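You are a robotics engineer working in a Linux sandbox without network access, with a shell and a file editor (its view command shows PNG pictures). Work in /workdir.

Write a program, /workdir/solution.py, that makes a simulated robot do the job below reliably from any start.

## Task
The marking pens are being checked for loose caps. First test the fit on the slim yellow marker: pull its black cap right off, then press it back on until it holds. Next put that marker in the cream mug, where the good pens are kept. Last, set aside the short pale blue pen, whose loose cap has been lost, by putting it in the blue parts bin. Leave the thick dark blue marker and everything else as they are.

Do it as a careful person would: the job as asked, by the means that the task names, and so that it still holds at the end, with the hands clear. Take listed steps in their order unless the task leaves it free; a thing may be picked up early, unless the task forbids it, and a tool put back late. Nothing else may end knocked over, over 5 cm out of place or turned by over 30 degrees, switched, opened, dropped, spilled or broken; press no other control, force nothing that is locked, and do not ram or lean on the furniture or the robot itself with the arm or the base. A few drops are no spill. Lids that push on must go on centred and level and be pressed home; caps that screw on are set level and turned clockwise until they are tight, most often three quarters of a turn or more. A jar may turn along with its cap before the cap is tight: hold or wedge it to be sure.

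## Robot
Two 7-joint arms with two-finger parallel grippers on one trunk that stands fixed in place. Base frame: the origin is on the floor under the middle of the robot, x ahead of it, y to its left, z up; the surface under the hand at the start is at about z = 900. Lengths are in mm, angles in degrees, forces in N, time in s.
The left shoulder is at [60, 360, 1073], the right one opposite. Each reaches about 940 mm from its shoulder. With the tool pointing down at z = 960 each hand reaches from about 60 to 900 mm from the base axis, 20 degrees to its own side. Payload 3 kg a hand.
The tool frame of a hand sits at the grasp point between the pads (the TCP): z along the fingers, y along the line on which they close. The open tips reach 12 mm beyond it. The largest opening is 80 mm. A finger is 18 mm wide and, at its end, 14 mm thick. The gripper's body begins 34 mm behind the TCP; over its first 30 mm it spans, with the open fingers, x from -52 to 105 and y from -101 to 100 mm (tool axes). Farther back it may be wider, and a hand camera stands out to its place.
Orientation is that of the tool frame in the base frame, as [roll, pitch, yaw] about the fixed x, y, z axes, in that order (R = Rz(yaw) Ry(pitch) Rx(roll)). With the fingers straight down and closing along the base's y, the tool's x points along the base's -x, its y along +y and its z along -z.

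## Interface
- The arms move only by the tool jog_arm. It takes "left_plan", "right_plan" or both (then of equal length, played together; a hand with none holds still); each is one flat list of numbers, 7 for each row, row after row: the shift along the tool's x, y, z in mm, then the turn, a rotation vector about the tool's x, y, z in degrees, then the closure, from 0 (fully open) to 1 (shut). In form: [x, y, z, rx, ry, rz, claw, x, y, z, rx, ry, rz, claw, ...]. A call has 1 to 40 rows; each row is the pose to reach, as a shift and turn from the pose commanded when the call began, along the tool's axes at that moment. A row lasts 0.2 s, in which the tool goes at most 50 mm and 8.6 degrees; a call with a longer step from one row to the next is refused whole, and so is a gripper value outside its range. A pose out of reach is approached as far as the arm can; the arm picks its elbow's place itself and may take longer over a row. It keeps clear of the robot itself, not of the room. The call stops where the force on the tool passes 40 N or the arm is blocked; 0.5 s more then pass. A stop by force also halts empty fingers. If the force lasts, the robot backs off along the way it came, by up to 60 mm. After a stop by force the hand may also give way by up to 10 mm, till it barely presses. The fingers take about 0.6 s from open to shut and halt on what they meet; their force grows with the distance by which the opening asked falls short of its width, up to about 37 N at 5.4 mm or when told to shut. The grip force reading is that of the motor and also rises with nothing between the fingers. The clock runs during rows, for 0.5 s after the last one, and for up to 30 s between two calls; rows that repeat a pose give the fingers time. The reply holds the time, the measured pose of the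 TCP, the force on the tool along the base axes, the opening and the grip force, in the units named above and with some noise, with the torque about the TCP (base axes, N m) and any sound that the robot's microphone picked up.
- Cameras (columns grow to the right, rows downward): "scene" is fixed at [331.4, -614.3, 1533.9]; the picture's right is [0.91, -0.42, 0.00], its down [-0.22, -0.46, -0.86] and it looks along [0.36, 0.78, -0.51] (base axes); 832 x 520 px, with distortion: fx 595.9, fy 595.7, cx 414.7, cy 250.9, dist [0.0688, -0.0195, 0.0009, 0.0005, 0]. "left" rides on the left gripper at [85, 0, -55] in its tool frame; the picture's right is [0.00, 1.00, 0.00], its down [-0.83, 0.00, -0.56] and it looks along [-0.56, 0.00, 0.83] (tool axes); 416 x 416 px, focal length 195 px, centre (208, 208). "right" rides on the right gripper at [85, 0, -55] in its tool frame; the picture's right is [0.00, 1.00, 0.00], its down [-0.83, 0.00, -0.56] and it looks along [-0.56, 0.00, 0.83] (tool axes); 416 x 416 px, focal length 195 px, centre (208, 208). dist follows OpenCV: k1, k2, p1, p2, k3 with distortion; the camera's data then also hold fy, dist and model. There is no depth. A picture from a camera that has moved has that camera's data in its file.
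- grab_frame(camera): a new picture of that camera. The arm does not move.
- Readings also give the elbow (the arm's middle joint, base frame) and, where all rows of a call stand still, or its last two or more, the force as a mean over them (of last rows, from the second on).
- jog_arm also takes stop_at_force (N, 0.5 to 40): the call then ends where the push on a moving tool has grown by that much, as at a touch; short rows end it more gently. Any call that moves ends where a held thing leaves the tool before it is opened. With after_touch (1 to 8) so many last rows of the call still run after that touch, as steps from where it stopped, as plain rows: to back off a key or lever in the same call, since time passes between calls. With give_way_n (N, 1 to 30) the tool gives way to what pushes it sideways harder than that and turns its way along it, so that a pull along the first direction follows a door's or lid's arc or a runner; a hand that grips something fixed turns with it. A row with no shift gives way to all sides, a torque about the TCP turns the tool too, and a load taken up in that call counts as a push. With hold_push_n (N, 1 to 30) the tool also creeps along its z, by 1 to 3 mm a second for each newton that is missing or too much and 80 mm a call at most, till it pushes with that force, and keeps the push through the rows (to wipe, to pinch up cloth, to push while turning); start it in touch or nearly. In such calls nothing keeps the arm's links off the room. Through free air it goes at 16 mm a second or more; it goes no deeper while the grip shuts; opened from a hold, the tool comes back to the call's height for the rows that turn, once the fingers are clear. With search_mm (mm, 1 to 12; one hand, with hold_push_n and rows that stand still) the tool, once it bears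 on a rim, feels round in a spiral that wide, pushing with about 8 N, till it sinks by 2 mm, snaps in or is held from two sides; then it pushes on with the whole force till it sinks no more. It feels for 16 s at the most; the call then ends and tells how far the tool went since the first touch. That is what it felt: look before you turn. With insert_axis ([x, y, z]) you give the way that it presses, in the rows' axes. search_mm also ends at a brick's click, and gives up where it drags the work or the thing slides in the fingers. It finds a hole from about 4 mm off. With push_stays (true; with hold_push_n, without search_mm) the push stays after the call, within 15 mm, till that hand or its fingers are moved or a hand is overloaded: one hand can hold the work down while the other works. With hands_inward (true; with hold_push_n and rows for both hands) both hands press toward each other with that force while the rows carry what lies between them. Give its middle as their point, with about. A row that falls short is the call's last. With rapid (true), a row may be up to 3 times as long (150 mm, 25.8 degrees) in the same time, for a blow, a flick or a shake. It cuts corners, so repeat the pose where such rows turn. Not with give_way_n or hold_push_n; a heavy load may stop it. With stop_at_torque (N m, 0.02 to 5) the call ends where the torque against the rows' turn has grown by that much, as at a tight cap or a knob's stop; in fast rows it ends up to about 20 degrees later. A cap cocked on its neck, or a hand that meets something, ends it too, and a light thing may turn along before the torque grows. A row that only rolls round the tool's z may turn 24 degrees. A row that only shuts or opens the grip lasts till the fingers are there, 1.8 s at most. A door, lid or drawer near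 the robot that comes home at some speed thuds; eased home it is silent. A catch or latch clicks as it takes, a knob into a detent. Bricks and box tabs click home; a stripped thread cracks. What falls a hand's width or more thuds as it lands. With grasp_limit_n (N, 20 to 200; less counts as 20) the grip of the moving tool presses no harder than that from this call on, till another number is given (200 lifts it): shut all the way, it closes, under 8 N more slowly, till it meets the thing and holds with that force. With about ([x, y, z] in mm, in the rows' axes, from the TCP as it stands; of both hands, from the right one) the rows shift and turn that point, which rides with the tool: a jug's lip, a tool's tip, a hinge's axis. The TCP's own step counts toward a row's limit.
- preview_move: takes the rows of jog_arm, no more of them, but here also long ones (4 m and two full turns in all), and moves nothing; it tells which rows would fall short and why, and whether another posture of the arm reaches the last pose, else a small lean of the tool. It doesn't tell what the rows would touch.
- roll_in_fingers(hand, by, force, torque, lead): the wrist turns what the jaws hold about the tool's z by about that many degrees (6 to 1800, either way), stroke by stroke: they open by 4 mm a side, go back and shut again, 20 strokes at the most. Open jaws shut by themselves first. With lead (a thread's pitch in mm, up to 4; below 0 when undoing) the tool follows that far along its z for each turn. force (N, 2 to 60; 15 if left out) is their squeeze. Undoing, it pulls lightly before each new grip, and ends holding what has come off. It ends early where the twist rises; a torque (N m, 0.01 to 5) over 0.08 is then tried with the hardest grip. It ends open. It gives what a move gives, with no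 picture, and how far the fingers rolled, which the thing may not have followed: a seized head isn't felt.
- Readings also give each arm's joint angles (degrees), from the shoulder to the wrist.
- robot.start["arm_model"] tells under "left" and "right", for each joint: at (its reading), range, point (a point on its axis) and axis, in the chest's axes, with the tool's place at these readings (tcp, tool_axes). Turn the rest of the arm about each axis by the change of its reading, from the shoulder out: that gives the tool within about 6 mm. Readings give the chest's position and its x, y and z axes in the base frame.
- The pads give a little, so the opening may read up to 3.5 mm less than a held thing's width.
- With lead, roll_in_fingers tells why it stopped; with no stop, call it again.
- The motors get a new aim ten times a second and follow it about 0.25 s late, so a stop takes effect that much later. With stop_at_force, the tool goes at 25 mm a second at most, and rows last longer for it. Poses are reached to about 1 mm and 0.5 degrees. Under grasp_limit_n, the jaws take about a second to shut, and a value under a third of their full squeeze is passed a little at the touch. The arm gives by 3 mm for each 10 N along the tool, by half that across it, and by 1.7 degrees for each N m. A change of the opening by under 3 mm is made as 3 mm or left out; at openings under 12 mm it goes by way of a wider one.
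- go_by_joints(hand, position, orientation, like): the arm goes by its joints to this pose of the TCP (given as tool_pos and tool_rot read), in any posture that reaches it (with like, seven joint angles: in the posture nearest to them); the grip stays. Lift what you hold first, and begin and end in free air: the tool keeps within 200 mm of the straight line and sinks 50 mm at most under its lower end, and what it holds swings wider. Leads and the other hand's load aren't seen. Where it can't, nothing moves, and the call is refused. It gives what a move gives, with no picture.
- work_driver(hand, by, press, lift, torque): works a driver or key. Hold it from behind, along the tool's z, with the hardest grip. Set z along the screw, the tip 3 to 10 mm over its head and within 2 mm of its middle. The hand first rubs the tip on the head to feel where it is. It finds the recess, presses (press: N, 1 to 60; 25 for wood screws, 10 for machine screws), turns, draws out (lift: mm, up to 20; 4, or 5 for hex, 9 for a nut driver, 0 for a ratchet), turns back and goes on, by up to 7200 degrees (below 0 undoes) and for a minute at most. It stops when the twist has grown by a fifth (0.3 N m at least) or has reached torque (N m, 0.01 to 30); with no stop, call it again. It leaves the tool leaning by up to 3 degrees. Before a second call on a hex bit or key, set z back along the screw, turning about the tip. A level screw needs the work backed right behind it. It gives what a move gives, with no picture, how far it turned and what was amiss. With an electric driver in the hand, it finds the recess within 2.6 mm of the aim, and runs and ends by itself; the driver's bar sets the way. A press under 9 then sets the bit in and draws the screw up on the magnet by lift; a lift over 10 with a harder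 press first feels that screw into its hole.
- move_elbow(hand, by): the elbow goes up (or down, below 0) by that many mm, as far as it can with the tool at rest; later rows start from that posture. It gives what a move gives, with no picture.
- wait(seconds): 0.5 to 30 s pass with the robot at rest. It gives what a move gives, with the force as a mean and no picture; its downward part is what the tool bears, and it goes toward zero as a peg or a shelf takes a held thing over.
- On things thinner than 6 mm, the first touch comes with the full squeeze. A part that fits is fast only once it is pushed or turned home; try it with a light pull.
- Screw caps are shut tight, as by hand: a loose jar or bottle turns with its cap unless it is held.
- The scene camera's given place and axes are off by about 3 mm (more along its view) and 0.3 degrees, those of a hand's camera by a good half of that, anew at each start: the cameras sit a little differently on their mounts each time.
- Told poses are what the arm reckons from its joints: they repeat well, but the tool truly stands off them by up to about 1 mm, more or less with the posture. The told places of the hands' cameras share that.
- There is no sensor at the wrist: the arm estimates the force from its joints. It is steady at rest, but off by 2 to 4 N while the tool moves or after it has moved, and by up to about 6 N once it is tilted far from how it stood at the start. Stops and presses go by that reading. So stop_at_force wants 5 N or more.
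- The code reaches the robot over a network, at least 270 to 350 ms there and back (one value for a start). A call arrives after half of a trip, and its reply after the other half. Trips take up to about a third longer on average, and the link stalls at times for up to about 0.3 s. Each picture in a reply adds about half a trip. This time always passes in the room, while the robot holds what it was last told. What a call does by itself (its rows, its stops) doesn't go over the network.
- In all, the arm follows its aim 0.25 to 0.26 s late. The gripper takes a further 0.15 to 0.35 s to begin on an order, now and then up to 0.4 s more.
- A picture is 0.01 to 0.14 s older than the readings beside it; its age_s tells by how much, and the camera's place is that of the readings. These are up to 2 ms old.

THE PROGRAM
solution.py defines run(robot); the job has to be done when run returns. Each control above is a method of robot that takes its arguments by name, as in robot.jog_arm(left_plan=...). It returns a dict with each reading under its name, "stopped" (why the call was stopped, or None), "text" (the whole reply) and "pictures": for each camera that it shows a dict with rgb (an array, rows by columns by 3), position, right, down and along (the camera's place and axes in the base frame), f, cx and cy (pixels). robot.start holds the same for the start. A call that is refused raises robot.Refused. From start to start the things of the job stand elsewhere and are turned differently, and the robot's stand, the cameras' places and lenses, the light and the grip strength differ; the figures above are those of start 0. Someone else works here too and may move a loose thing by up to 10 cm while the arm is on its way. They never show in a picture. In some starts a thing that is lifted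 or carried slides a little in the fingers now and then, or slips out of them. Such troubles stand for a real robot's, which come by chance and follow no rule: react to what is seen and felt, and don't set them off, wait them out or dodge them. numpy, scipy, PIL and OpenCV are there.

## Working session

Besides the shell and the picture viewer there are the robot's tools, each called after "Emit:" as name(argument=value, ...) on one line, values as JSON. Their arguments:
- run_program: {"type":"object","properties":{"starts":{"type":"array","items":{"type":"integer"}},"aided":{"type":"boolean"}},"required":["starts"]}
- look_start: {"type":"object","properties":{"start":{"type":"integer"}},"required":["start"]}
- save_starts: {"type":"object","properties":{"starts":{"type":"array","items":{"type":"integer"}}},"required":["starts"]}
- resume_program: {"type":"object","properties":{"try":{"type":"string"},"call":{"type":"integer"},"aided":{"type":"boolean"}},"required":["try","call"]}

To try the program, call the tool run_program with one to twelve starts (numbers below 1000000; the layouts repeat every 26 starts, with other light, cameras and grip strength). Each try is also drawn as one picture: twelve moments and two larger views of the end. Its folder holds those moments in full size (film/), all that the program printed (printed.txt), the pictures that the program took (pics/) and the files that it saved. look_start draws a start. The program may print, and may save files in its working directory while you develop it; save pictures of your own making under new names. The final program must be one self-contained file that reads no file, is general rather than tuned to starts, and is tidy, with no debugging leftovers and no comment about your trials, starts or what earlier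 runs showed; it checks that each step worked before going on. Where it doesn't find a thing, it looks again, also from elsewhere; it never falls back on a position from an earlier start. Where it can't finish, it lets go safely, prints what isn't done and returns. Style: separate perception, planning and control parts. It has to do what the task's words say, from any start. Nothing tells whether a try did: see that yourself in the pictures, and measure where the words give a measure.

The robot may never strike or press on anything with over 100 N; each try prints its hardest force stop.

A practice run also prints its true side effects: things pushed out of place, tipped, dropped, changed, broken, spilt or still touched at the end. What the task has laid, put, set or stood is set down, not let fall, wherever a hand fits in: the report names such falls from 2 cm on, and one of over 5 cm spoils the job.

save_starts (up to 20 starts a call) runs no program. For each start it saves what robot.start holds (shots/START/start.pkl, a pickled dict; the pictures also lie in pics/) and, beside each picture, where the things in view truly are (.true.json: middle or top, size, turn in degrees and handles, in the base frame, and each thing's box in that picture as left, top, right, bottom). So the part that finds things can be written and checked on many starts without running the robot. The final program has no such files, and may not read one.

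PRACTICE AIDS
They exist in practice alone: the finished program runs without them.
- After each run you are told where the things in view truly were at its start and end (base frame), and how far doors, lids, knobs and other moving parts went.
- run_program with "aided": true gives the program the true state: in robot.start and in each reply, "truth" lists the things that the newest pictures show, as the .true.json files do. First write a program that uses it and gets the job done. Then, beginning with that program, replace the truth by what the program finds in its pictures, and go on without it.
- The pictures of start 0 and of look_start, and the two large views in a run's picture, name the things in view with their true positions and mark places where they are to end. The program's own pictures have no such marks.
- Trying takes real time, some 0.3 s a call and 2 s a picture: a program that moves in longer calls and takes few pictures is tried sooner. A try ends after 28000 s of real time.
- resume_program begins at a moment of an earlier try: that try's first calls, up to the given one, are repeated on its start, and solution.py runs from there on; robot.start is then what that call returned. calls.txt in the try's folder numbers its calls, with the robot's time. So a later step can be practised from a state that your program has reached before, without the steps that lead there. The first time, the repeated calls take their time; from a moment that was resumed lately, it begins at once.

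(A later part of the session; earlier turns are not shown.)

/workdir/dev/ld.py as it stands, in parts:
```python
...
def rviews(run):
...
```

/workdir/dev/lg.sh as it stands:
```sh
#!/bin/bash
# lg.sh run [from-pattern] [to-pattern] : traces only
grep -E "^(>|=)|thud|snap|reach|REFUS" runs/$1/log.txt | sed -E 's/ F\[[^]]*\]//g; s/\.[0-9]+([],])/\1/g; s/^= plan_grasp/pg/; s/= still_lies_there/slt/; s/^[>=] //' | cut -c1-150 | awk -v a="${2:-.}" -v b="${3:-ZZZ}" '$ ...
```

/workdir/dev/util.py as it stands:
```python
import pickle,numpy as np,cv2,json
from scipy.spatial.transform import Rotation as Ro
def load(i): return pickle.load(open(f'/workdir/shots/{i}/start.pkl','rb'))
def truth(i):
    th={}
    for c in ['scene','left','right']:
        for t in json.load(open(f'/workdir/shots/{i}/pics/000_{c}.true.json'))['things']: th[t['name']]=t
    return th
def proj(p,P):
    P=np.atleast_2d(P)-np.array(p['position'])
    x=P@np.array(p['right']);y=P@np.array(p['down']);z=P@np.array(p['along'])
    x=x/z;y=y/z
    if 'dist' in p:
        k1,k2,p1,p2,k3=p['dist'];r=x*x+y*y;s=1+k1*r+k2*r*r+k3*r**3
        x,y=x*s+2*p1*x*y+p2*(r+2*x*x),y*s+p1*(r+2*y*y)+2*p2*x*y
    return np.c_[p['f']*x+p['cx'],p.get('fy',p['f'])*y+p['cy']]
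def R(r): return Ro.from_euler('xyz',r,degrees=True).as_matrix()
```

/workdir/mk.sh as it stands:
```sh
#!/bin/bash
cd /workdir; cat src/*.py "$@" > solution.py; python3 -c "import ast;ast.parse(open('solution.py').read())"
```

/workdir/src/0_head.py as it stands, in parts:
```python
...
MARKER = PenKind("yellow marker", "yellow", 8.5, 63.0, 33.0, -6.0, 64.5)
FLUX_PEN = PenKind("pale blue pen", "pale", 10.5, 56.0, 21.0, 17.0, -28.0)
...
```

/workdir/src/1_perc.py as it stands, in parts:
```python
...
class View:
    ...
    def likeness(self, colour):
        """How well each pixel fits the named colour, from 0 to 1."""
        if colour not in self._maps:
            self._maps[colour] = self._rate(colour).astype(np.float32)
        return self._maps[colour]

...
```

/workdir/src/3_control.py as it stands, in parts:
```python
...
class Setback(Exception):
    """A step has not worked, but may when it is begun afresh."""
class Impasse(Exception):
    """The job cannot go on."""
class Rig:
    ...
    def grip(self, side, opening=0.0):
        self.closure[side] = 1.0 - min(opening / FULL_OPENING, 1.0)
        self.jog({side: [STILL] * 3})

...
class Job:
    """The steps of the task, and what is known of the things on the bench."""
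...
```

```bash
cd /workdir && ls runs/025_start23 | grep -v pkl; grep -n "" runs/025_start23/log.txt | sed -n '/216 t507/,/2[5]0 t/p' | cut -c1-200; echo ...; grep -n -A22 -E "^35[0-9] t" runs/025_start23/log.txt | head -40 | cut -c1-200; head -5 runs/025_start23/calls.txt
```

```text
calls.txt
film
film.png
log.txt
pics
printed.txt
solution.py
309:216 t507 L[602.6,45.2,1083.8] F[-1,1,-1] w15.8 r[602.1,-6.1,1039.7] F[-1,2,1] w18.0 STOP the left tool went since the first touch: [1.1, -1.4, -3.3] heard: snap
310:= find_neck None gap 3.0 x 0.0
311:217 t509 L[604.8,39.4,1079] F[-4,13,11] w15.8 r[603.9,-12.5,1034.8] F[1,-10,-12] w18.0  
312:218 t511 L[602.9,44.7,1083.6] F[-3,2,1] w15.8 r[602.3,-6.9,1039.4] F[-0,-2,-3] w18.0  
313:219 t512 L[602.4,46.3,1084.8] F[-2,-2,-3] w15.8 r[601.6,-5.4,1040.6] F[-0,3,-0] w18.0  
314:220 t514 L[602.7,45.7,1084.3] F[-2,-1,-2] w15.8 r[601.9,-5.9,1040] F[-0,3,-2] w18.0  
315:221 t515 L[602.1,46.9,1085.4] F[-1,-4,-4] w15.8 r[601.4,-4.6,1041.2] F[-0,6,0] w18.0  
316:222 t516 L[602.7,45.4,1084.4] F[-2,-1,-1] w15.8 r[601.9,-6.4,1039.8] F[-2,2,-1] w18.0  
317:= press True gap 3.7 x -0.1
318:223 t518 L[602.7,45.4,1084.6] F[-4,1,0] w40.0 r[602.2,-6.7,1039.6] F[0,2,-2] w18.0  
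319:224 t519 L[602.3,82.2,1122.2] F[-3,-0,-2] w40.0 r[602.2,-6.7,1039.6] F[1,1,-1] w18.0  
320:> take_end
321:225 t521 L[602.4,82.1,1121.9] F[-3,-0,-2] w0.0 r[602.2,-6.7,1039.6] F[1,1,-1] w18.0  
322:226 t522 L[602.7,72.4,1110.8] F[-4,1,0] w0.0 r[602,-6.4,1039.8] F[1,1,-2] w18.0  
323:227 t524 L[603.3,55.6,1094.3] F[-4,1,-1] w0.0 r[602.4,-7.6,1039.2] F[1,2,-1] w18.0 STOP 
324:228 t526 L[603.8,53.9,1093] F[-3,1,-1] w0.0 r[602.5,-8.9,1037.4] F[1,0,-3] w18.0 STOP 
325:229 t527 L[603,59.2,1098.5] F[-4,-0,-2] w0.0 r[602.6,-9,1037.2] F[0,2,-2] w18.0  
326:230 t529 L[602.9,59.2,1098.7] F[-4,-0,-2] w40.7 r[602.5,-8.9,1037.3] F[0,2,-2] w18.0  
327:231 t531 L[602.3,35.2,1074.2] F[-4,0,-1] w40.7 r[602.6,-8.9,1037.3] F[-0,3,-2] w18.0  
328:232 t533 L[602.8,35.3,1074] F[-1,0,-1] w15.8 r[602,-8.8,1037.3] F[-2,2,-2] w18.0  
329:> let_left_have
330:233 t535 l[602.8,35,1073.7] F[-4,0,-1] w15.8 R[602.3,-9,1037.3] F[0,2,-1] w41.0  
331:234 t536 l[602.9,35,1073.7] F[-4,-1,-1] w15.8 R[602.2,-50.9,1080.1] F[-1,2,-1] w41.0  
332:235 t539 L[602,34.4,1126.7] F[-4,0,-2] w15.8 R[601.2,-113.8,1144.1] F[2,2,-1] w41.0  
333:go_by_joints right [24,-24,-2,106,-1,97,22]
334:236 t543 l[602.4,34.8,1126.7] F[-4,-0,-2] w15.8 r[439.9,-210.1,1319.8] F[-1,2,-2] w41.0  
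335:> stand_in_mug
336:237 t545 L[652.6,89.3,1125.1] F[-2,-1,-0] w0.0 r[440.1,-210.1,1319.9] F[-1,2,-2] w41.0 STOP heard: thud
337:> recover
338:> clear_hands
339:go_by_joints left [-10,-24,14,115,6,89,3]
340:238 t548 l[480,299.8,1259.8] F[0,-0,1] w0.0 r[439.8,-210.2,1320] F[0,2,-2] w41.0  
341:239 t549 L[480.2,299.7,1259.8] F[0,0,0] w0.0 R[440,-210.1,1319.9] F[0,1,-2] w41.0  
342:240 PIC p56_scene 
343:241 PIC p57_left 
344:242 PIC p58_right 
345:243 t556 L[701.8,143.3,1126] F[-2,0,-1] w0.0 r[440,-210.1,1319.9] F[-2,2,0] w41.0  
346:244 PIC p59_left 
347:= look_at_mug mug [703.9,144.9] bin [903.1,62.9,-0.1]
348:= marker_in_mug False
349:> present
350:> measure
351:go_by_joints left [-8,-24,13,115,5,89,3]
352:245 t559 l[480.3,300.3,1260.2] F[-0,-1,-1] w0.0 r[439.9,-210,1320] F[0,2,-0] w41.0  
353:246 t560 L[480.4,300.2,1260.2] F[0,-1,-0] w0.0 R[440,-210,1319.9] F[1,0,-1] w41.0  
354:247 PIC p60_scene 
355:248 PIC p61_left 
356:249 PIC p62_right 
357:= plan_grasp left [630.4,54,913,56.9] 35 False pen [627.1,48.9]
358:250 t567 L[643.6,75.3,1045.4] F[-1,-0,0] w0.0 r[440.1,-209.9,1319.8] F[-1,0,-1] w41.0  
...
499:350 t770 L[599.7,60.3,1101] F[-4,2,0] w0.0 r[600,-2.7,1043.9] F[1,2,-2] w18.0 STOP 
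500:351 t771 L[600.5,59.2,1099.5] F[-3,2,-1] w0.0 r[600.1,-3.9,1042.9] F[-0,1,-2] w18.0 STOP 
501:352 t772 L[599.3,64.1,1104.9] F[-3,0,-2] w0.0 r[600.2,-4,1042.8] F[0,2,-2] w18.0  
502:353 t774 L[599.3,64.4,1105] F[-3,0,-2] w41.4 r[600.2,-4,1042.8] F[0,2,-1] w18.0  
503:354 t776 L[600.6,39.6,1080.6] F[-3,1,-1] w41.4 r[600.2,-3.9,1042.8] F[1,2,-1] w18.0  
504:355 t778 L[600.6,39.7,1080.8] F[-3,0,-1] w15.8 r[600.2,-4,1042.8] F[0,1,-1] w18.0  
505-> let_left_have
506:356 t780 l[600.6,39.7,1080.7] F[-3,0,-1] w15.8 R[600.2,-4,1042.8] F[0,1,-0] w41.0  
507:357 t781 l[600.8,39.7,1080.7] F[-3,-0,-1] w15.8 R[600,-46.7,1084.5] F[-0,2,-3] w41.0  
508:358 t782 L[600.1,40.2,1125] F[-3,-0,-1] w15.8 R[600.4,-110.4,1147.9] F[1,2,-2] w41.0  
509-go_by_joints right [24,-23,-2,106,-1,98,22]
510:359 t786 l[600.2,40,1124.8] F[-4,0,-1] w15.8 r[440.2,-210.4,1320.4] F[1,2,-0] w41.0  
511-> stand_in_mug
512-360 t790 L[704.7,144.9,1126.1] F[0,-1,1] w15.8 r[440.2,-210.3,1320.5] F[2,2,-1] w41.0  
513-361 PIC p87_left  marker@l[0.6,-0.6,38.1]t0 cap@l[0.6,-0.4,2.1]t0
514-= look_at_mug mug [703.9,145.1] bin [903.4,62.9,0.1]
515-362 t792 L[703.6,144.1,1088.3] F[-2,-1,-0] w15.8 r[440.1,-210.3,1320.6] F[2,2,-1] w41.0  
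516-363 t797 L[703.3,145.3,988.3] F[-1,-0,2] w15.8 r[440.3,-210.3,1320.5] F[2,2,-0] w41.0 STOP 
517-364 t798 L[703.6,145.3,988.3] F[-1,0,1] w15.8 r[440.2,-210.3,1320.5] F[2,1,-0] w41.0 STOP 
518-365 t800 L[703.6,145.2,988.3] F[-1,-0,1] w27.0 r[440.3,-210.3,1320.5] F[2,1,-0] w41.0  
519-366 t802 L[703.6,145.9,1124.8] F[-1,-1,0] w27.0 r[440.4,-210.2,1320.5] F[1,0,-1] w41.0  
520-367 t802 L[703.4,144.4,1124.9] F[-1,-1,1] w27.0 r[440.2,-210.3,1320.5] F[1,0,-1] w41.0  
521-368 PIC p88_left 
522-= look_at_mug mug [703.9,145.1] bin [903.4,62.9,0.1]
523-= marker_in_mug True
524-369 t805 L[743.1,119.8,1229.8] F[-0,-0,-1] w27.0 r[440.3,-210.2,1320.5] F[3,0,-1] w41.0  
525-370 PIC p89_left 
526-371 PIC p90_scene 
527-= look_at_bin mug [703.9,145.1] bin [901.1,69.7,-0.6]
528-= plan_bin_entry [849,94,965,-86,18,3] ov25.0 fall 27.3
529-> present
530-> measure
531-= plan_grasp right [587.4,-122.5,913,214.3] 39 True pen [573.4,-132.1]
532-go_by_joints left [-10,-24,14,115,6,89,3]
1 8.2 s jog_arm
2 8.6 s grab_frame
3 11.2 s go_by_joints
4 14.3 s jog_arm
5 14.6 s grab_frame
```

```bash
cd /workdir && printf 'def run(robot):\n    robot.wait(seconds=1)\n' > solution.py; grep -n -E "thud|STOP heard" runs/025_start23/log.txt | cut -c1-150; sed -n '50,54p;235,238p' runs/025_start23/calls.txt; for r in 010_start39 010_start43 012_start47 019_start39 019_start43 019_start47; do echo $r; cat runs/$r/printed.txt | cut -c1-120; done
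```

```text
73:52 t107 L[601.8,79.8,1120.3] F[-3,-1,-1] w0.0 r[600.6,-5,1042] F[0,2,0] w18.4 STOP heard: pop, thud
336:237 t545 L[652.6,89.3,1125.1] F[-2,-1,-0] w0.0 r[440.1,-210.1,1319.9] F[-1,2,-2] w41.0 STOP heard: thud
408:288 t651 L[600.4,40.7,1124.9] F[-4,1,-1] w0.0 R[600.8,-110.4,1149.4] F[0,2,0] w41.0 STOP heard: thud
458:323 t716 L[600.2,36.9,1125.3] F[-4,1,-0] w0.0 R[600.9,-110.9,1149.6] F[-0,3,-1] w41.0 STOP heard: thud
550:386 t849 l[480.2,299.9,1260.2] F[-1,-1,0] w27.0 R[647.4,133,1007.1] F[-2,2,-1] w30.2  heard: thud
50 101.5 s jog_arm
51 103.4 s jog_arm
52 107.2 s jog_arm
53 110.6 s go_by_joints
54 111.8 s jog_arm
235 538.7 s jog_arm
236 542.6 s go_by_joints
237 544.9 s jog_arm
238 548.0 s go_by_joints
010_start39
Setback: a move was stopped (stopped in row 17 (right hand): the held thing left the tool; the commanded pose is now the
Setback: a move was stopped (stopped in row 7 (left hand): the held thing left the tool; the commanded pose is now the m
The job is done.
time 271.1 pics 26
010_start43
Setback: a move was stopped (stopped in row 4 (right hand): the held thing left the tool; the commanded pose is now the 
Setback: a move was stopped (stopped in row 3 (left hand): the held thing left the tool; the commanded pose is now the m
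The job is done.
time 192.7 pics 17
012_start47
Setback: a move was stopped (stopped in row 3 (left hand): the held thing left the tool; the commanded pose is now the m
The job is done.
time 321.3 pics 31
019_start39
time 435.0 pics 23
019_start43
time 506.0 pics 29
019_start47
time 439.5 pics 23
```

Emit:
resume_program(try="025_start23", call=60, aided=true)

```text
start 23: the program ran to its end; ended at 123 s after 1 calls; force stops 0; side effects: marker lemon is still touched; picture: runs/026_start23/film.png
truly, at the start (base frame, mm): bullet marker middle [660.0, 18.0, 908.0], turned -90.0 degrees; mug middle [704.0, 162.0, 947.0], turned 90.0 degrees; flux pen middle [582.0, -129.0, 910.0], turned -67.0 degrees; parts bin middle [900.0, 70.0, 962.0], turned -90.0 degrees; paint marker cap middle [605.0, 273.0, 912.0], turned -136.0 degrees; paint marker middle [567.0, 249.0, 912.0], turned -91.0 degrees; kitchen scale tare button middle [714.0, -235.0, 919.0], slid to -0.0 (shut 0.0, open 2.0); aluminium block middle [660.0, -340.0, 915.0], turned -90.0 degrees; spray bottle trigger middle [933.0, 460.0, 1125.0], turned to -0.0 degrees (shut 0.0, open 20.0); sanding block middle [830.0, 270.0, 915.0], turned -85.0 degrees; sponge middle [800.0, 430.0, 916.0]; bullet marker cap middle [692.0, 33.0, 908.0], turned -134.0 degrees; kitchen scale middle [800.0, -180.0, 909.0], turned -90.0 degrees
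truly, at the end (base frame, mm): bullet marker middle [572.0, -6.0, 1118.0], turned -75.0 degrees; mug middle [704.0, 162.0, 947.0], turned 90.0 degrees; flux pen middle [582.0, -129.0, 910.0], turned -67.0 degrees; parts bin middle [900.0, 70.0, 962.0], turned -90.0 degrees; bullet marker cap middle [625.0, 187.0, 908.0], turned -9.0 degrees; paint marker middle [567.0, 249.0, 912.0], turned -91.0 degrees; kitchen scale tare button middle [714.0, -235.0, 919.0], slid to -0.0 (shut 0.0, open 2.0); paint marker cap middle [605.0, 273.0, 912.0], turned -136.0 degrees; kitchen scale middle [800.0, -180.0, 909.0], turned -90.0 degrees; aluminium block middle [660.0, -340.0, 915.0], turned -90.0 degrees; sanding block middle [830.0, 270.0, 915.0], turned -85.0 degrees
truly, parts that move: kitchen scale tare button slides from 0 (shut) to 2 (open) mm: -0 at the start, -0 to -0 on the way, -0 at the end; spray bottle trigger turns from 0 (shut) to 20 (open) degrees: -0 at the start, -0 to -0 on the way, -0 at the end
```

Emit:
resume_program(try="025_start23", call=236, aided=true)

```text
start 23: the program ran to its end; ended at 546 s after 1 calls; force stops 8, the hardest at 54 N; side effects: none; picture: runs/027_start23/film.png
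truly, at the start (base frame, mm): bullet marker middle [660.0, 18.0, 908.0], turned -90.0 degrees; mug middle [704.0, 162.0, 947.0], turned 90.0 degrees; flux pen middle [582.0, -129.0, 910.0], turned -67.0 degrees; parts bin middle [900.0, 70.0, 962.0], turned -90.0 degrees; paint marker cap middle [605.0, 273.0, 912.0], turned -136.0 degrees; paint marker middle [567.0, 249.0, 912.0], turned -91.0 degrees; kitchen scale tare button middle [714.0, -235.0, 919.0], slid to -0.0 (shut 0.0, open 2.0); aluminium block middle [660.0, -340.0, 915.0], turned -90.0 degrees; spray bottle trigger middle [933.0, 460.0, 1125.0], turned to -0.0 degrees (shut 0.0, open 20.0); sanding block middle [830.0, 270.0, 915.0], turned -85.0 degrees; sponge middle [800.0, 430.0, 916.0]; bullet marker cap middle [692.0, 33.0, 908.0], turned -134.0 degrees; kitchen scale middle [800.0, -180.0, 909.0], turned -90.0 degrees
truly, at the end (base frame, mm): bullet marker middle [568.0, -3.0, 908.0], turned -60.0 degrees; mug middle [704.0, 162.0, 947.0], turned 90.0 degrees; flux pen middle [582.0, -129.0, 910.0], turned -67.0 degrees; parts bin middle [900.0, 70.0, 962.0], turned -90.0 degrees; bullet marker cap middle [503.0, -29.0, 908.0], turned -175.0 degrees; kitchen scale tare button middle [714.0, -235.0, 919.0], slid to -0.0 (shut 0.0, open 2.0); aluminium block middle [660.0, -340.0, 915.0], turned -90.0 degrees; kitchen scale middle [800.0, -180.0, 909.0], turned -90.0 degrees; plywood sign middle [480.0, -550.0, 904.0], turned -90.0 degrees
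truly, parts that move: kitchen scale tare button slides from 0 (shut) to 2 (open) mm: -0 at the start, -0 to -0 on the way, -0 at the end; spray bottle trigger turns from 0 (shut) to 20 (open) degrees: -0 at the start, -0 to -0 on the way, -0 at the end
```

Emit:
resume_program(try="025_start23", call=239, aided=true)

```text
start 23: the program ran to its end; ended at 553 s after 1 calls; force stops 0; side effects: none; picture: runs/028_start23/film.png
truly, at the start (base frame, mm): bullet marker middle [660.0, 18.0, 908.0], turned -90.0 degrees; mug middle [704.0, 162.0, 947.0], turned 90.0 degrees; flux pen middle [582.0, -129.0, 910.0], turned -67.0 degrees; parts bin middle [900.0, 70.0, 962.0], turned -90.0 degrees; paint marker cap middle [605.0, 273.0, 912.0], turned -136.0 degrees; paint marker middle [567.0, 249.0, 912.0], turned -91.0 degrees; kitchen scale tare button middle [714.0, -235.0, 919.0], slid to -0.0 (shut 0.0, open 2.0); aluminium block middle [660.0, -340.0, 915.0], turned -90.0 degrees; spray bottle trigger middle [933.0, 460.0, 1125.0], turned to -0.0 degrees (shut 0.0, open 20.0); sanding block middle [830.0, 270.0, 915.0], turned -85.0 degrees; sponge middle [800.0, 430.0, 916.0]; bullet marker cap middle [692.0, 33.0, 908.0], turned -134.0 degrees; kitchen scale middle [800.0, -180.0, 909.0], turned -90.0 degrees
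truly, at the end (base frame, mm): bullet marker middle [568.0, -3.0, 908.0], turned -60.0 degrees; mug middle [704.0, 162.0, 947.0], turned 90.0 degrees; flux pen middle [582.0, -129.0, 910.0], turned -67.0 degrees; parts bin middle [900.0, 70.0, 962.0], turned -90.0 degrees; paint marker middle [567.0, 249.0, 912.0], turned -91.0 degrees; paint marker cap middle [605.0, 273.0, 912.0], turned -136.0 degrees
truly, parts that move: kitchen scale tare button slides from 0 (shut) to 2 (open) mm: -0 at the start, -0 to -0 on the way, -0 at the end; spray bottle trigger turns from 0 (shut) to 20 (open) degrees: -0 at the start, -0 to -0 on the way, -0 at the end
```

```bash
cd /workdir && for r in 010_start39 010_start43 012_start47; do echo == $r; dev/lg.sh $r | tr '|' '\n' | grep -E "thud|pull_off|stand_in|lower_into|marker_in|pen_in" | cut -c1-110| tr '\n' '|'; echo; done; ls runs/025_start23/film | head -20; cat runs/025_start23/printed.txt | head -3
```

```text
== 010_start39
stand_in_mug|marker_in_mug 370.0162048339844|lower_into_bin|117 t253 L[707,87,1116] w0.0 r[439,-210,1320] w44.8 STOP heard: thud|pen_in_bin 275.89752197265625|
== 010_start43
stand_in_mug|marker_in_mug 413.8983154296875|lower_into_bin|84 t175 L[779,40,1096] w0.0 r[440,-210,1319] w45.4 STOP heard: thud, thud|pen_in_bin 607.508544921875|
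== 012_start47
stand_in_mug|marker_in_mug True|69 t154 L[650,80,1123] w0.0 R[650,-52,1147] w45.2 STOP heard: thud|lower_into_bin|pen_in_bin True|
00_0s.png
01_70s.png
02_117s.png
03_211s.png
04_314s.png
05_524s.png
06_616s.png
07_735s.png
08_859s.png
09_1038s.png
10_1189s.png
11_1241s.png
Setback: the right hand did not reach its place.
Setback: the yellow marker has slipped out of the left hand.
Setback: a move was stopped (stopped in row 6 (left hand): the held thing left the tool; the commanded pose is now the measured one).
```

```bash
cd /workdir && cat > dev/x10.py <<'E'
def EXTRA(spy):
    # drop the capped marker once from the left hand; stop after the marker is in the mug
    f = Job.stand_in_mug; done = []
    def hooked(self):
        if not done:
            done.append(1); self.rig.grip('left', 40); self.rig.grip('left')
            raise Setback('dropped on purpose')
        f(self)
    Job.stand_in_mug = hooked
    def stop(self): raise Impasse('enough')
    Job.deal_with_pen = stop
E
./mk.sh dev/wrap.py dev/x10.py && echo ok
```

```text
ok
```

Emit:
run_program(starts=[0,2,23], aided=true)

```text
start 0: the program ran to its end; ended at 214 s after 106 calls; force stops 0; side effects: none; picture: runs/029_start0/film.png
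truly, at the start (base frame, mm): bullet marker middle [660.0, 18.0, 908.0], turned -90.0 degrees; mug middle [715.0, 121.0, 947.0], turned 93.0 degrees; flux pen middle [582.0, -129.0, 910.0], turned -67.0 degrees; parts bin middle [900.0, 70.0, 962.0], turned -90.0 degrees; paint marker middle [567.0, 249.0, 912.0], turned -91.0 degrees; paint marker cap middle [605.0, 273.0, 912.0], turned -136.0 degrees
truly, at the end (base frame, mm): bullet marker middle [715.0, 100.0, 951.0], turned -75.0 degrees; mug middle [715.0, 121.0, 947.0], turned 93.0 degrees; flux pen middle [582.0, -129.0, 910.0], turned -67.0 degrees; parts bin middle [900.0, 70.0, 962.0], turned -90.0 degrees; paint marker middle [567.0, 249.0, 912.0], turned -91.0 degrees; paint marker cap middle [605.0, 273.0, 912.0], turned -136.0 degrees; bullet marker cap middle [715.0, 100.0, 986.0], turned -75.0 degrees
truly, parts that move: kitchen scale tare button slides from 0 (shut) to 2 (open) mm: -0 at the start, -0 to -0 on the way, -0 at the end; spray bottle trigger turns from 0 (shut) to 20 (open) degrees: -0 at the start, -0 to -0 on the way, -0 at the end
Setback: dropped on purpose.
Setback: a move was stopped (stopped in row 5 (left hand): the held thing left the tool; the commanded pose is now the measured one).
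Stopping, because enough.
Not done: put the pale blue pen in the bin.
time 214.0 pics 23

start 2: the program ran to its end; ended at 230 s after 118 calls; force stops 0; side effects: none; picture: runs/029_start2/film.png
truly, at the start (base frame, mm): bullet marker middle [610.0, 18.0, 908.0], turned -90.0 degrees; mug middle [539.0, 137.0, 947.0], turned 172.0 degrees; flux pen middle [532.0, -129.0, 910.0], turned -67.0 degrees; parts bin middle [817.0, 103.0, 962.0], turned -97.0 degrees; spray bottle trigger middle [883.0, 460.0, 1125.0], turned to -0.0 degrees (shut 0.0, open 20.0); paint marker cap middle [555.0, 273.0, 912.0], turned -136.0 degrees; paint marker middle [517.0, 249.0, 912.0], turned -91.0 degrees; aluminium block middle [610.0, -340.0, 915.0], turned -90.0 degrees; kitchen scale tare button middle [664.0, -235.0, 919.0], slid to -0.0 (shut 0.0, open 2.0); sanding block middle [780.0, 270.0, 915.0], turned -85.0 degrees
truly, at the end (base frame, mm): bullet marker middle [557.0, 136.0, 951.0], turned 71.0 degrees; mug middle [539.0, 138.0, 947.0], turned 172.0 degrees; flux pen middle [532.0, -129.0, 910.0], turned -67.0 degrees; parts bin middle [817.0, 103.0, 962.0], turned -97.0 degrees; bullet marker cap middle [557.0, 136.0, 986.0], turned 71.0 degrees; paint marker middle [517.0, 249.0, 912.0], turned -91.0 degrees; paint marker cap middle [555.0, 273.0, 912.0], turned -136.0 degrees
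truly, parts that move: spray bottle trigger turns from 0 (shut) to 20 (open) degrees: -0 at the start, -0 to -0 on the way, -0 at the end; kitchen scale tare button slides from 0 (shut) to 2 (open) mm: -0 at the start, -0 to -0 on the way, -0 at the end
Setback: dropped on purpose.
Setback: a move was stopped (stopped in row 3 (left hand): the held thing left the tool; the commanded pose is now the measured one).
Stopping, because enough.
Not done: put the pale blue pen in the bin.
time 230.2 pics 24

start 23: the program ran to its end; ended at 189 s after 90 calls; force stops 0; side effects: none; picture: runs/029_start23/film.png
truly, at the start (base frame, mm): bullet marker middle [660.0, 18.0, 908.0], turned -90.0 degrees; mug middle [704.0, 162.0, 947.0], turned 90.0 degrees; flux pen middle [582.0, -129.0, 910.0], turned -67.0 degrees; parts bin middle [900.0, 70.0, 962.0], turned -90.0 degrees; paint marker cap middle [605.0, 273.0, 912.0], turned -136.0 degrees; paint marker middle [567.0, 249.0, 912.0], turned -91.0 degrees; kitchen scale tare button middle [714.0, -235.0, 919.0], slid to -0.0 (shut 0.0, open 2.0); aluminium block middle [660.0, -340.0, 915.0], turned -90.0 degrees; spray bottle trigger middle [933.0, 460.0, 1125.0], turned to -0.0 degrees (shut 0.0, open 20.0); sanding block middle [830.0, 270.0, 915.0], turned -85.0 degrees; sponge middle [800.0, 430.0, 916.0]; bullet marker cap middle [692.0, 33.0, 908.0], turned -134.0 degrees; kitchen scale middle [800.0, -180.0, 909.0], turned -90.0 degrees
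truly, at the end (base frame, mm): bullet marker middle [704.0, 145.0, 951.0], turned -168.0 degrees; mug middle [704.0, 162.0, 947.0], turned 90.0 degrees; flux pen middle [582.0, -129.0, 910.0], turned -67.0 degrees; parts bin middle [900.0, 70.0, 962.0], turned -90.0 degrees; paint marker middle [567.0, 249.0, 912.0], turned -91.0 degrees; paint marker cap middle [605.0, 273.0, 912.0], turned -136.0 degrees; bullet marker cap middle [704.0, 145.0, 986.0], turned -169.0 degrees
truly, parts that move: kitchen scale tare button slides from 0 (shut) to 2 (open) mm: -0 at the start, -0 to -0 on the way, -0 at the end; spray bottle trigger turns from 0 (shut) to 20 (open) degrees: -0 at the start, -0 to -0 on the way, -0 at the end
Setback: dropped on purpose.
Stopping, because enough.
Not done: put the pale blue pen in the bin.
time 188.4 pics 14
```

```bash
cd /workdir && for r in 029_start0 029_start2; do n=$(grep -n "STOP heard: thud" runs/$r/log.txt | head -1 | cut -d: -f1); sed -n "$((n-26)),$((n+1))p" runs/$r/log.txt | cut -c1-170; echo; done
```

```text
> measure
go_by_joints left [-4,-24,9,115,4,89,4]
44 t95 l[479.9,300.3,1260.2] F[2,0,0] w0.0 r[439.9,-209.9,1320] F[1,0,2] w40.8  
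45 t96 L[480.1,299.4,1260] F[1,1,0] w0.0 R[440,-210.1,1319.7] F[1,1,2] w40.8  
46 PIC p08_scene 
47 PIC p09_left 
48 PIC p10_right 
= plan_grasp left [620.9,62.8,913,-115] 71 False pen [629.8,79.6]
49 t105 L[610.4,40,1044.2] F[0,-0,1] w0.0 r[440.2,-210.3,1320] F[1,1,2] w40.8  
50 PIC p11_left 
= plan_grasp left [622.3,62.9,913,-116.4] 59 False pen [626.3,82.2]
> try_grasp
51 t110 L[610.3,40.5,1044.4] F[1,0,1] w59.1 r[440.1,-210,1319.9] F[1,1,2] w40.8  
52 t111 L[622.3,63,1043] F[-0,2,0] w59.1 r[440.1,-209.7,1320] F[1,1,2] w40.8  
53 t115 L[622.2,63.1,954.5] F[-0,0,2] w59.1 r[440,-210,1320] F[1,0,2] w40.8  
54 PIC p12_left 
= still_lies_there True
55 t118 L[622.6,63.4,912.9] F[-0,1,4] w58.9 r[440,-210,1320] F[2,0,2] w40.8  
56 t121 L[622.5,63.5,913] F[1,1,1] w17.8 r[440.1,-210,1320] F[2,0,2] w40.8  
57 t122 L[622,63.4,1041.4] F[0,-0,-1] w16.2 r[440.4,-210,1319.9] F[1,-0,2] w40.8  
58 PIC p13_scene  marker@l[36.7,0.6,5.5]t91 cap@l[72.5,0.5,6.7]t91
59 PIC p14_right  marker@l[36.3,-0.3,6.5]t91 cap@l[72.1,-0.4,6.7]t91
> set_down
60 t125 L[622,63.4,1060.3] F[1,1,0] w16.2 r[440.3,-210.1,1319.9] F[1,-0,1] w40.8  
go_by_joints right [7,-35,-11,114,-6,100,-3]
61 t126 l[622.1,62.9,1060.7] F[2,-1,-0] w16.2 r[399.8,-420.4,1319.9] F[1,0,1] w40.8  
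62 t128 L[539.9,-24.3,1124] F[2,-1,1] w0.0 r[399.9,-420.2,1319.8] F[0,-1,1] w40.8 STOP heard: thud, thud
> recover

= plan_grasp right [538.8,2.2,913,79.7] 35 True pen [539.9,8.1]
50 t99 l[480.2,300.5,1260.2] F[1,0,0] w0.0 R[541.4,27.4,1044.5] F[1,1,1] w41.2  
51 PIC p11_right 
= plan_grasp right [532.5,7,913,78.8] 35 True pen [533.6,12.9]
> try_grasp
52 t102 l[480.6,300.5,1259.9] F[1,0,0] w0.0 R[541.5,26.6,1044.3] F[1,0,1] w35.0  
53 t103 l[481,300.7,1259.7] F[1,0,-0] w0.0 R[533.2,7.1,1041.7] F[0,1,-1] w35.0  
54 t107 l[480.7,300.3,1259.9] F[1,0,-0] w0.0 R[532.3,6.6,955.1] F[0,0,-1] w35.0  
55 PIC p12_right 
= still_lies_there True
56 t110 l[480.7,300.3,1259.9] F[1,0,-0] w0.0 R[532.1,7.4,913.1] F[0,-0,-1] w35.0  
57 t112 l[480.7,300.3,1259.9] F[1,0,-0] w0.0 R[532.1,7.4,913.2] F[1,0,-0] w18.2  
58 t114 l[480.9,300.3,1259.8] F[1,-0,0] w0.0 R[531.4,7.1,1041.8] F[0,0,-2] w18.2  
59 t118 L[548,142,1179.3] F[-1,0,1] w0.0 R[548,3,1045.5] F[0,-0,-1] w18.2  
> take_end
60 t120 L[548,141.9,1179.1] F[-1,0,1] w0.0 r[548.1,3.1,1045.4] F[1,-0,-2] w18.2  
61 t121 L[548,79.6,1115.9] F[-0,1,2] w0.0 r[548.1,3.2,1045.5] F[2,-1,-1] w18.2  
62 t123 L[547.7,65.6,1101.7] F[0,-1,2] w0.0 r[547.8,2.2,1044.3] F[0,-1,-1] w18.2 STOP 
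63 t124 L[547.2,64.3,1100.6] F[-2,-0,1] w0.0 r[548.5,1.1,1043.3] F[1,-2,-0] w18.2 STOP 
64 t126 L[548.5,70.8,1106.5] F[-2,0,1] w0.0 r[548.5,0.8,1043] F[1,-2,-0] w18.2  
65 t128 L[548.6,70.8,1106.3] F[-2,0,1] w40.9 r[548.5,1,1043.1] F[1,-2,-0] w18.2  
66 t130 L[547.8,44.4,1080.8] F[-2,0,1] w40.9 r[548.5,1,1043.1] F[1,-2,-0] w18.2  
67 t132 L[547.9,44.6,1080.8] F[-1,0,1] w16.2 r[548.4,1,1043.1] F[1,-2,-0] w18.2  
> let_left_have
68 t134 l[547.9,44.6,1080.8] F[-2,0,1] w16.2 R[548.4,1,1043.1] F[1,-2,-0] w41.2  
69 t135 l[548,44.6,1080.7] F[-2,-0,1] w16.2 R[548.6,-40.9,1085.7] F[0,0,0] w41.2  
70 t136 L[548.2,44.7,1124.9] F[-1,-0,2] w0.0 R[548.1,-105,1149.9] F[2,-1,-2] w41.2 STOP heard: thud
> recover
```

View /workdir/runs/029_start0/film.png

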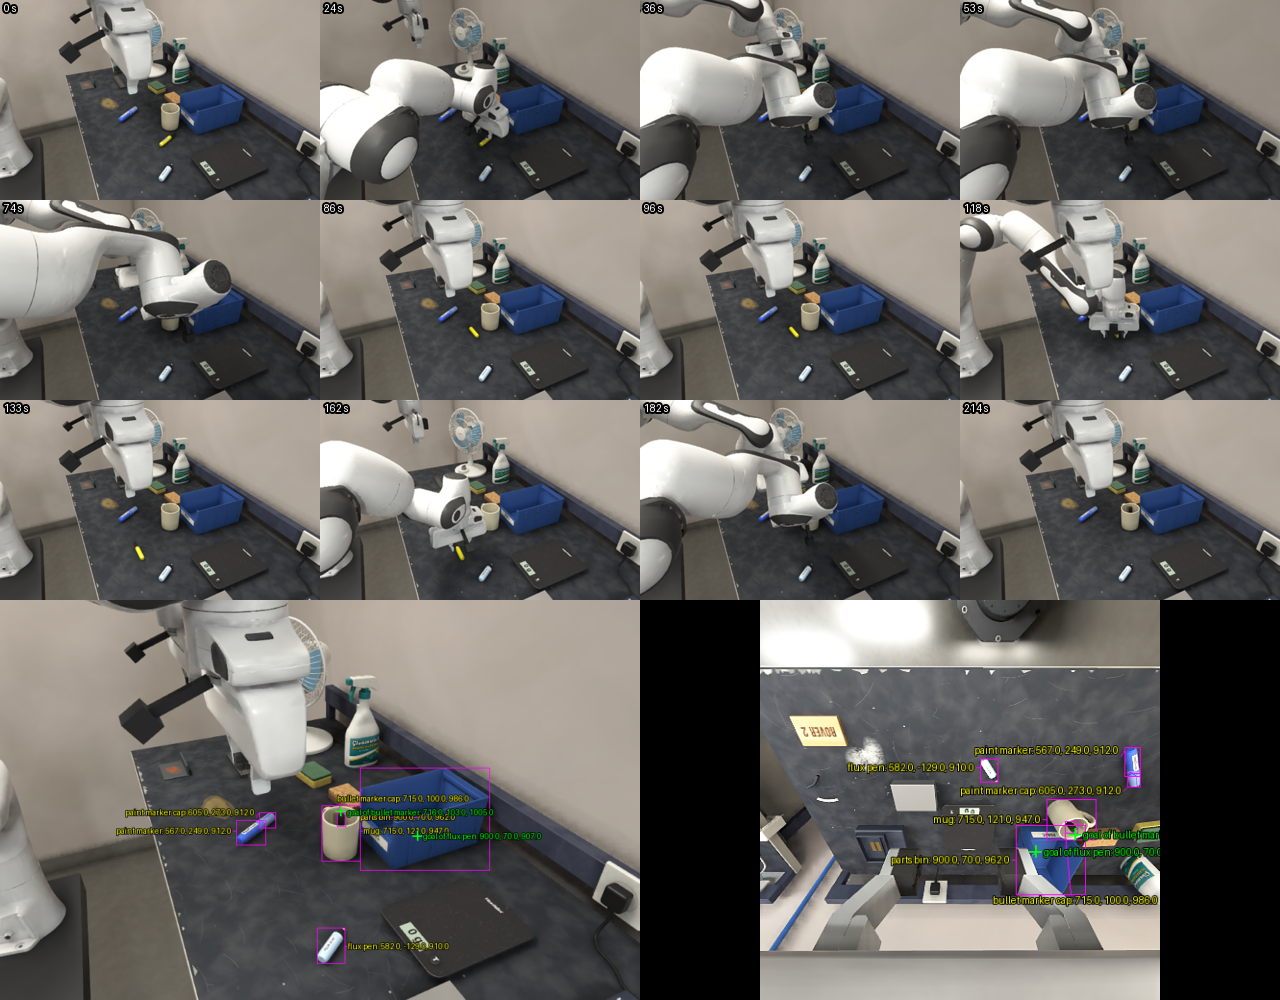

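```bash
cd /workdir && cat > dev/t31.py <<'E'
exec(open('/workdir/dev/ld.py').read())
ims=[]
for r,kind,names in [('025_start1',MARKER,None),('025_start16',MARKER,None),('025_start3',FLUX_PEN,None),('025_start10',FLUX_PEN,None)]:
    V=rviews(r);L=open(f'runs/{r}/log.txt').read().split('\n')
    close=[l.split('PIC ')[1].split()[0] for i,l in enumerate(L) if 'PIC' in l and 'plan_grasp None' in L[i-1]+L[i-2]+L[i-3]]
    print(r,close)
    for v in [v for v in V if v.name in close][-2:]:
        im=np.clip(v.rgb,0,255).astype(np.uint8)[:,:,::-1];m=cv2.cvtColor((255*v.likeness(kind.colour)).astype(np.uint8),cv2.COLOR_GRAY2BGR)
        if im.shape[0]==416: ims.append(np.hstack([im[:300],m[:300]]))
ims=ims[:8]
while len(ims)%2: ims.append(ims[0]*0)
cv2.imwrite('dev/z.png',np.vstack([np.hstack(ims[i:i+2]) for i in range(0,len(ims),2)]))
E
python3 dev/t31.py
```

```text
025_start1 ['p10_left', 'p14_left', 'p34_left']
025_start16 ['p10_left', 'p11_left', 'p15_left', 'p16_left', 'p20_left', 'p21_left', 'p25_left']
025_start3 ['p10_left', 'p14_left', 'p46_left', 'p59_left']
025_start10 ['p30_left']
```

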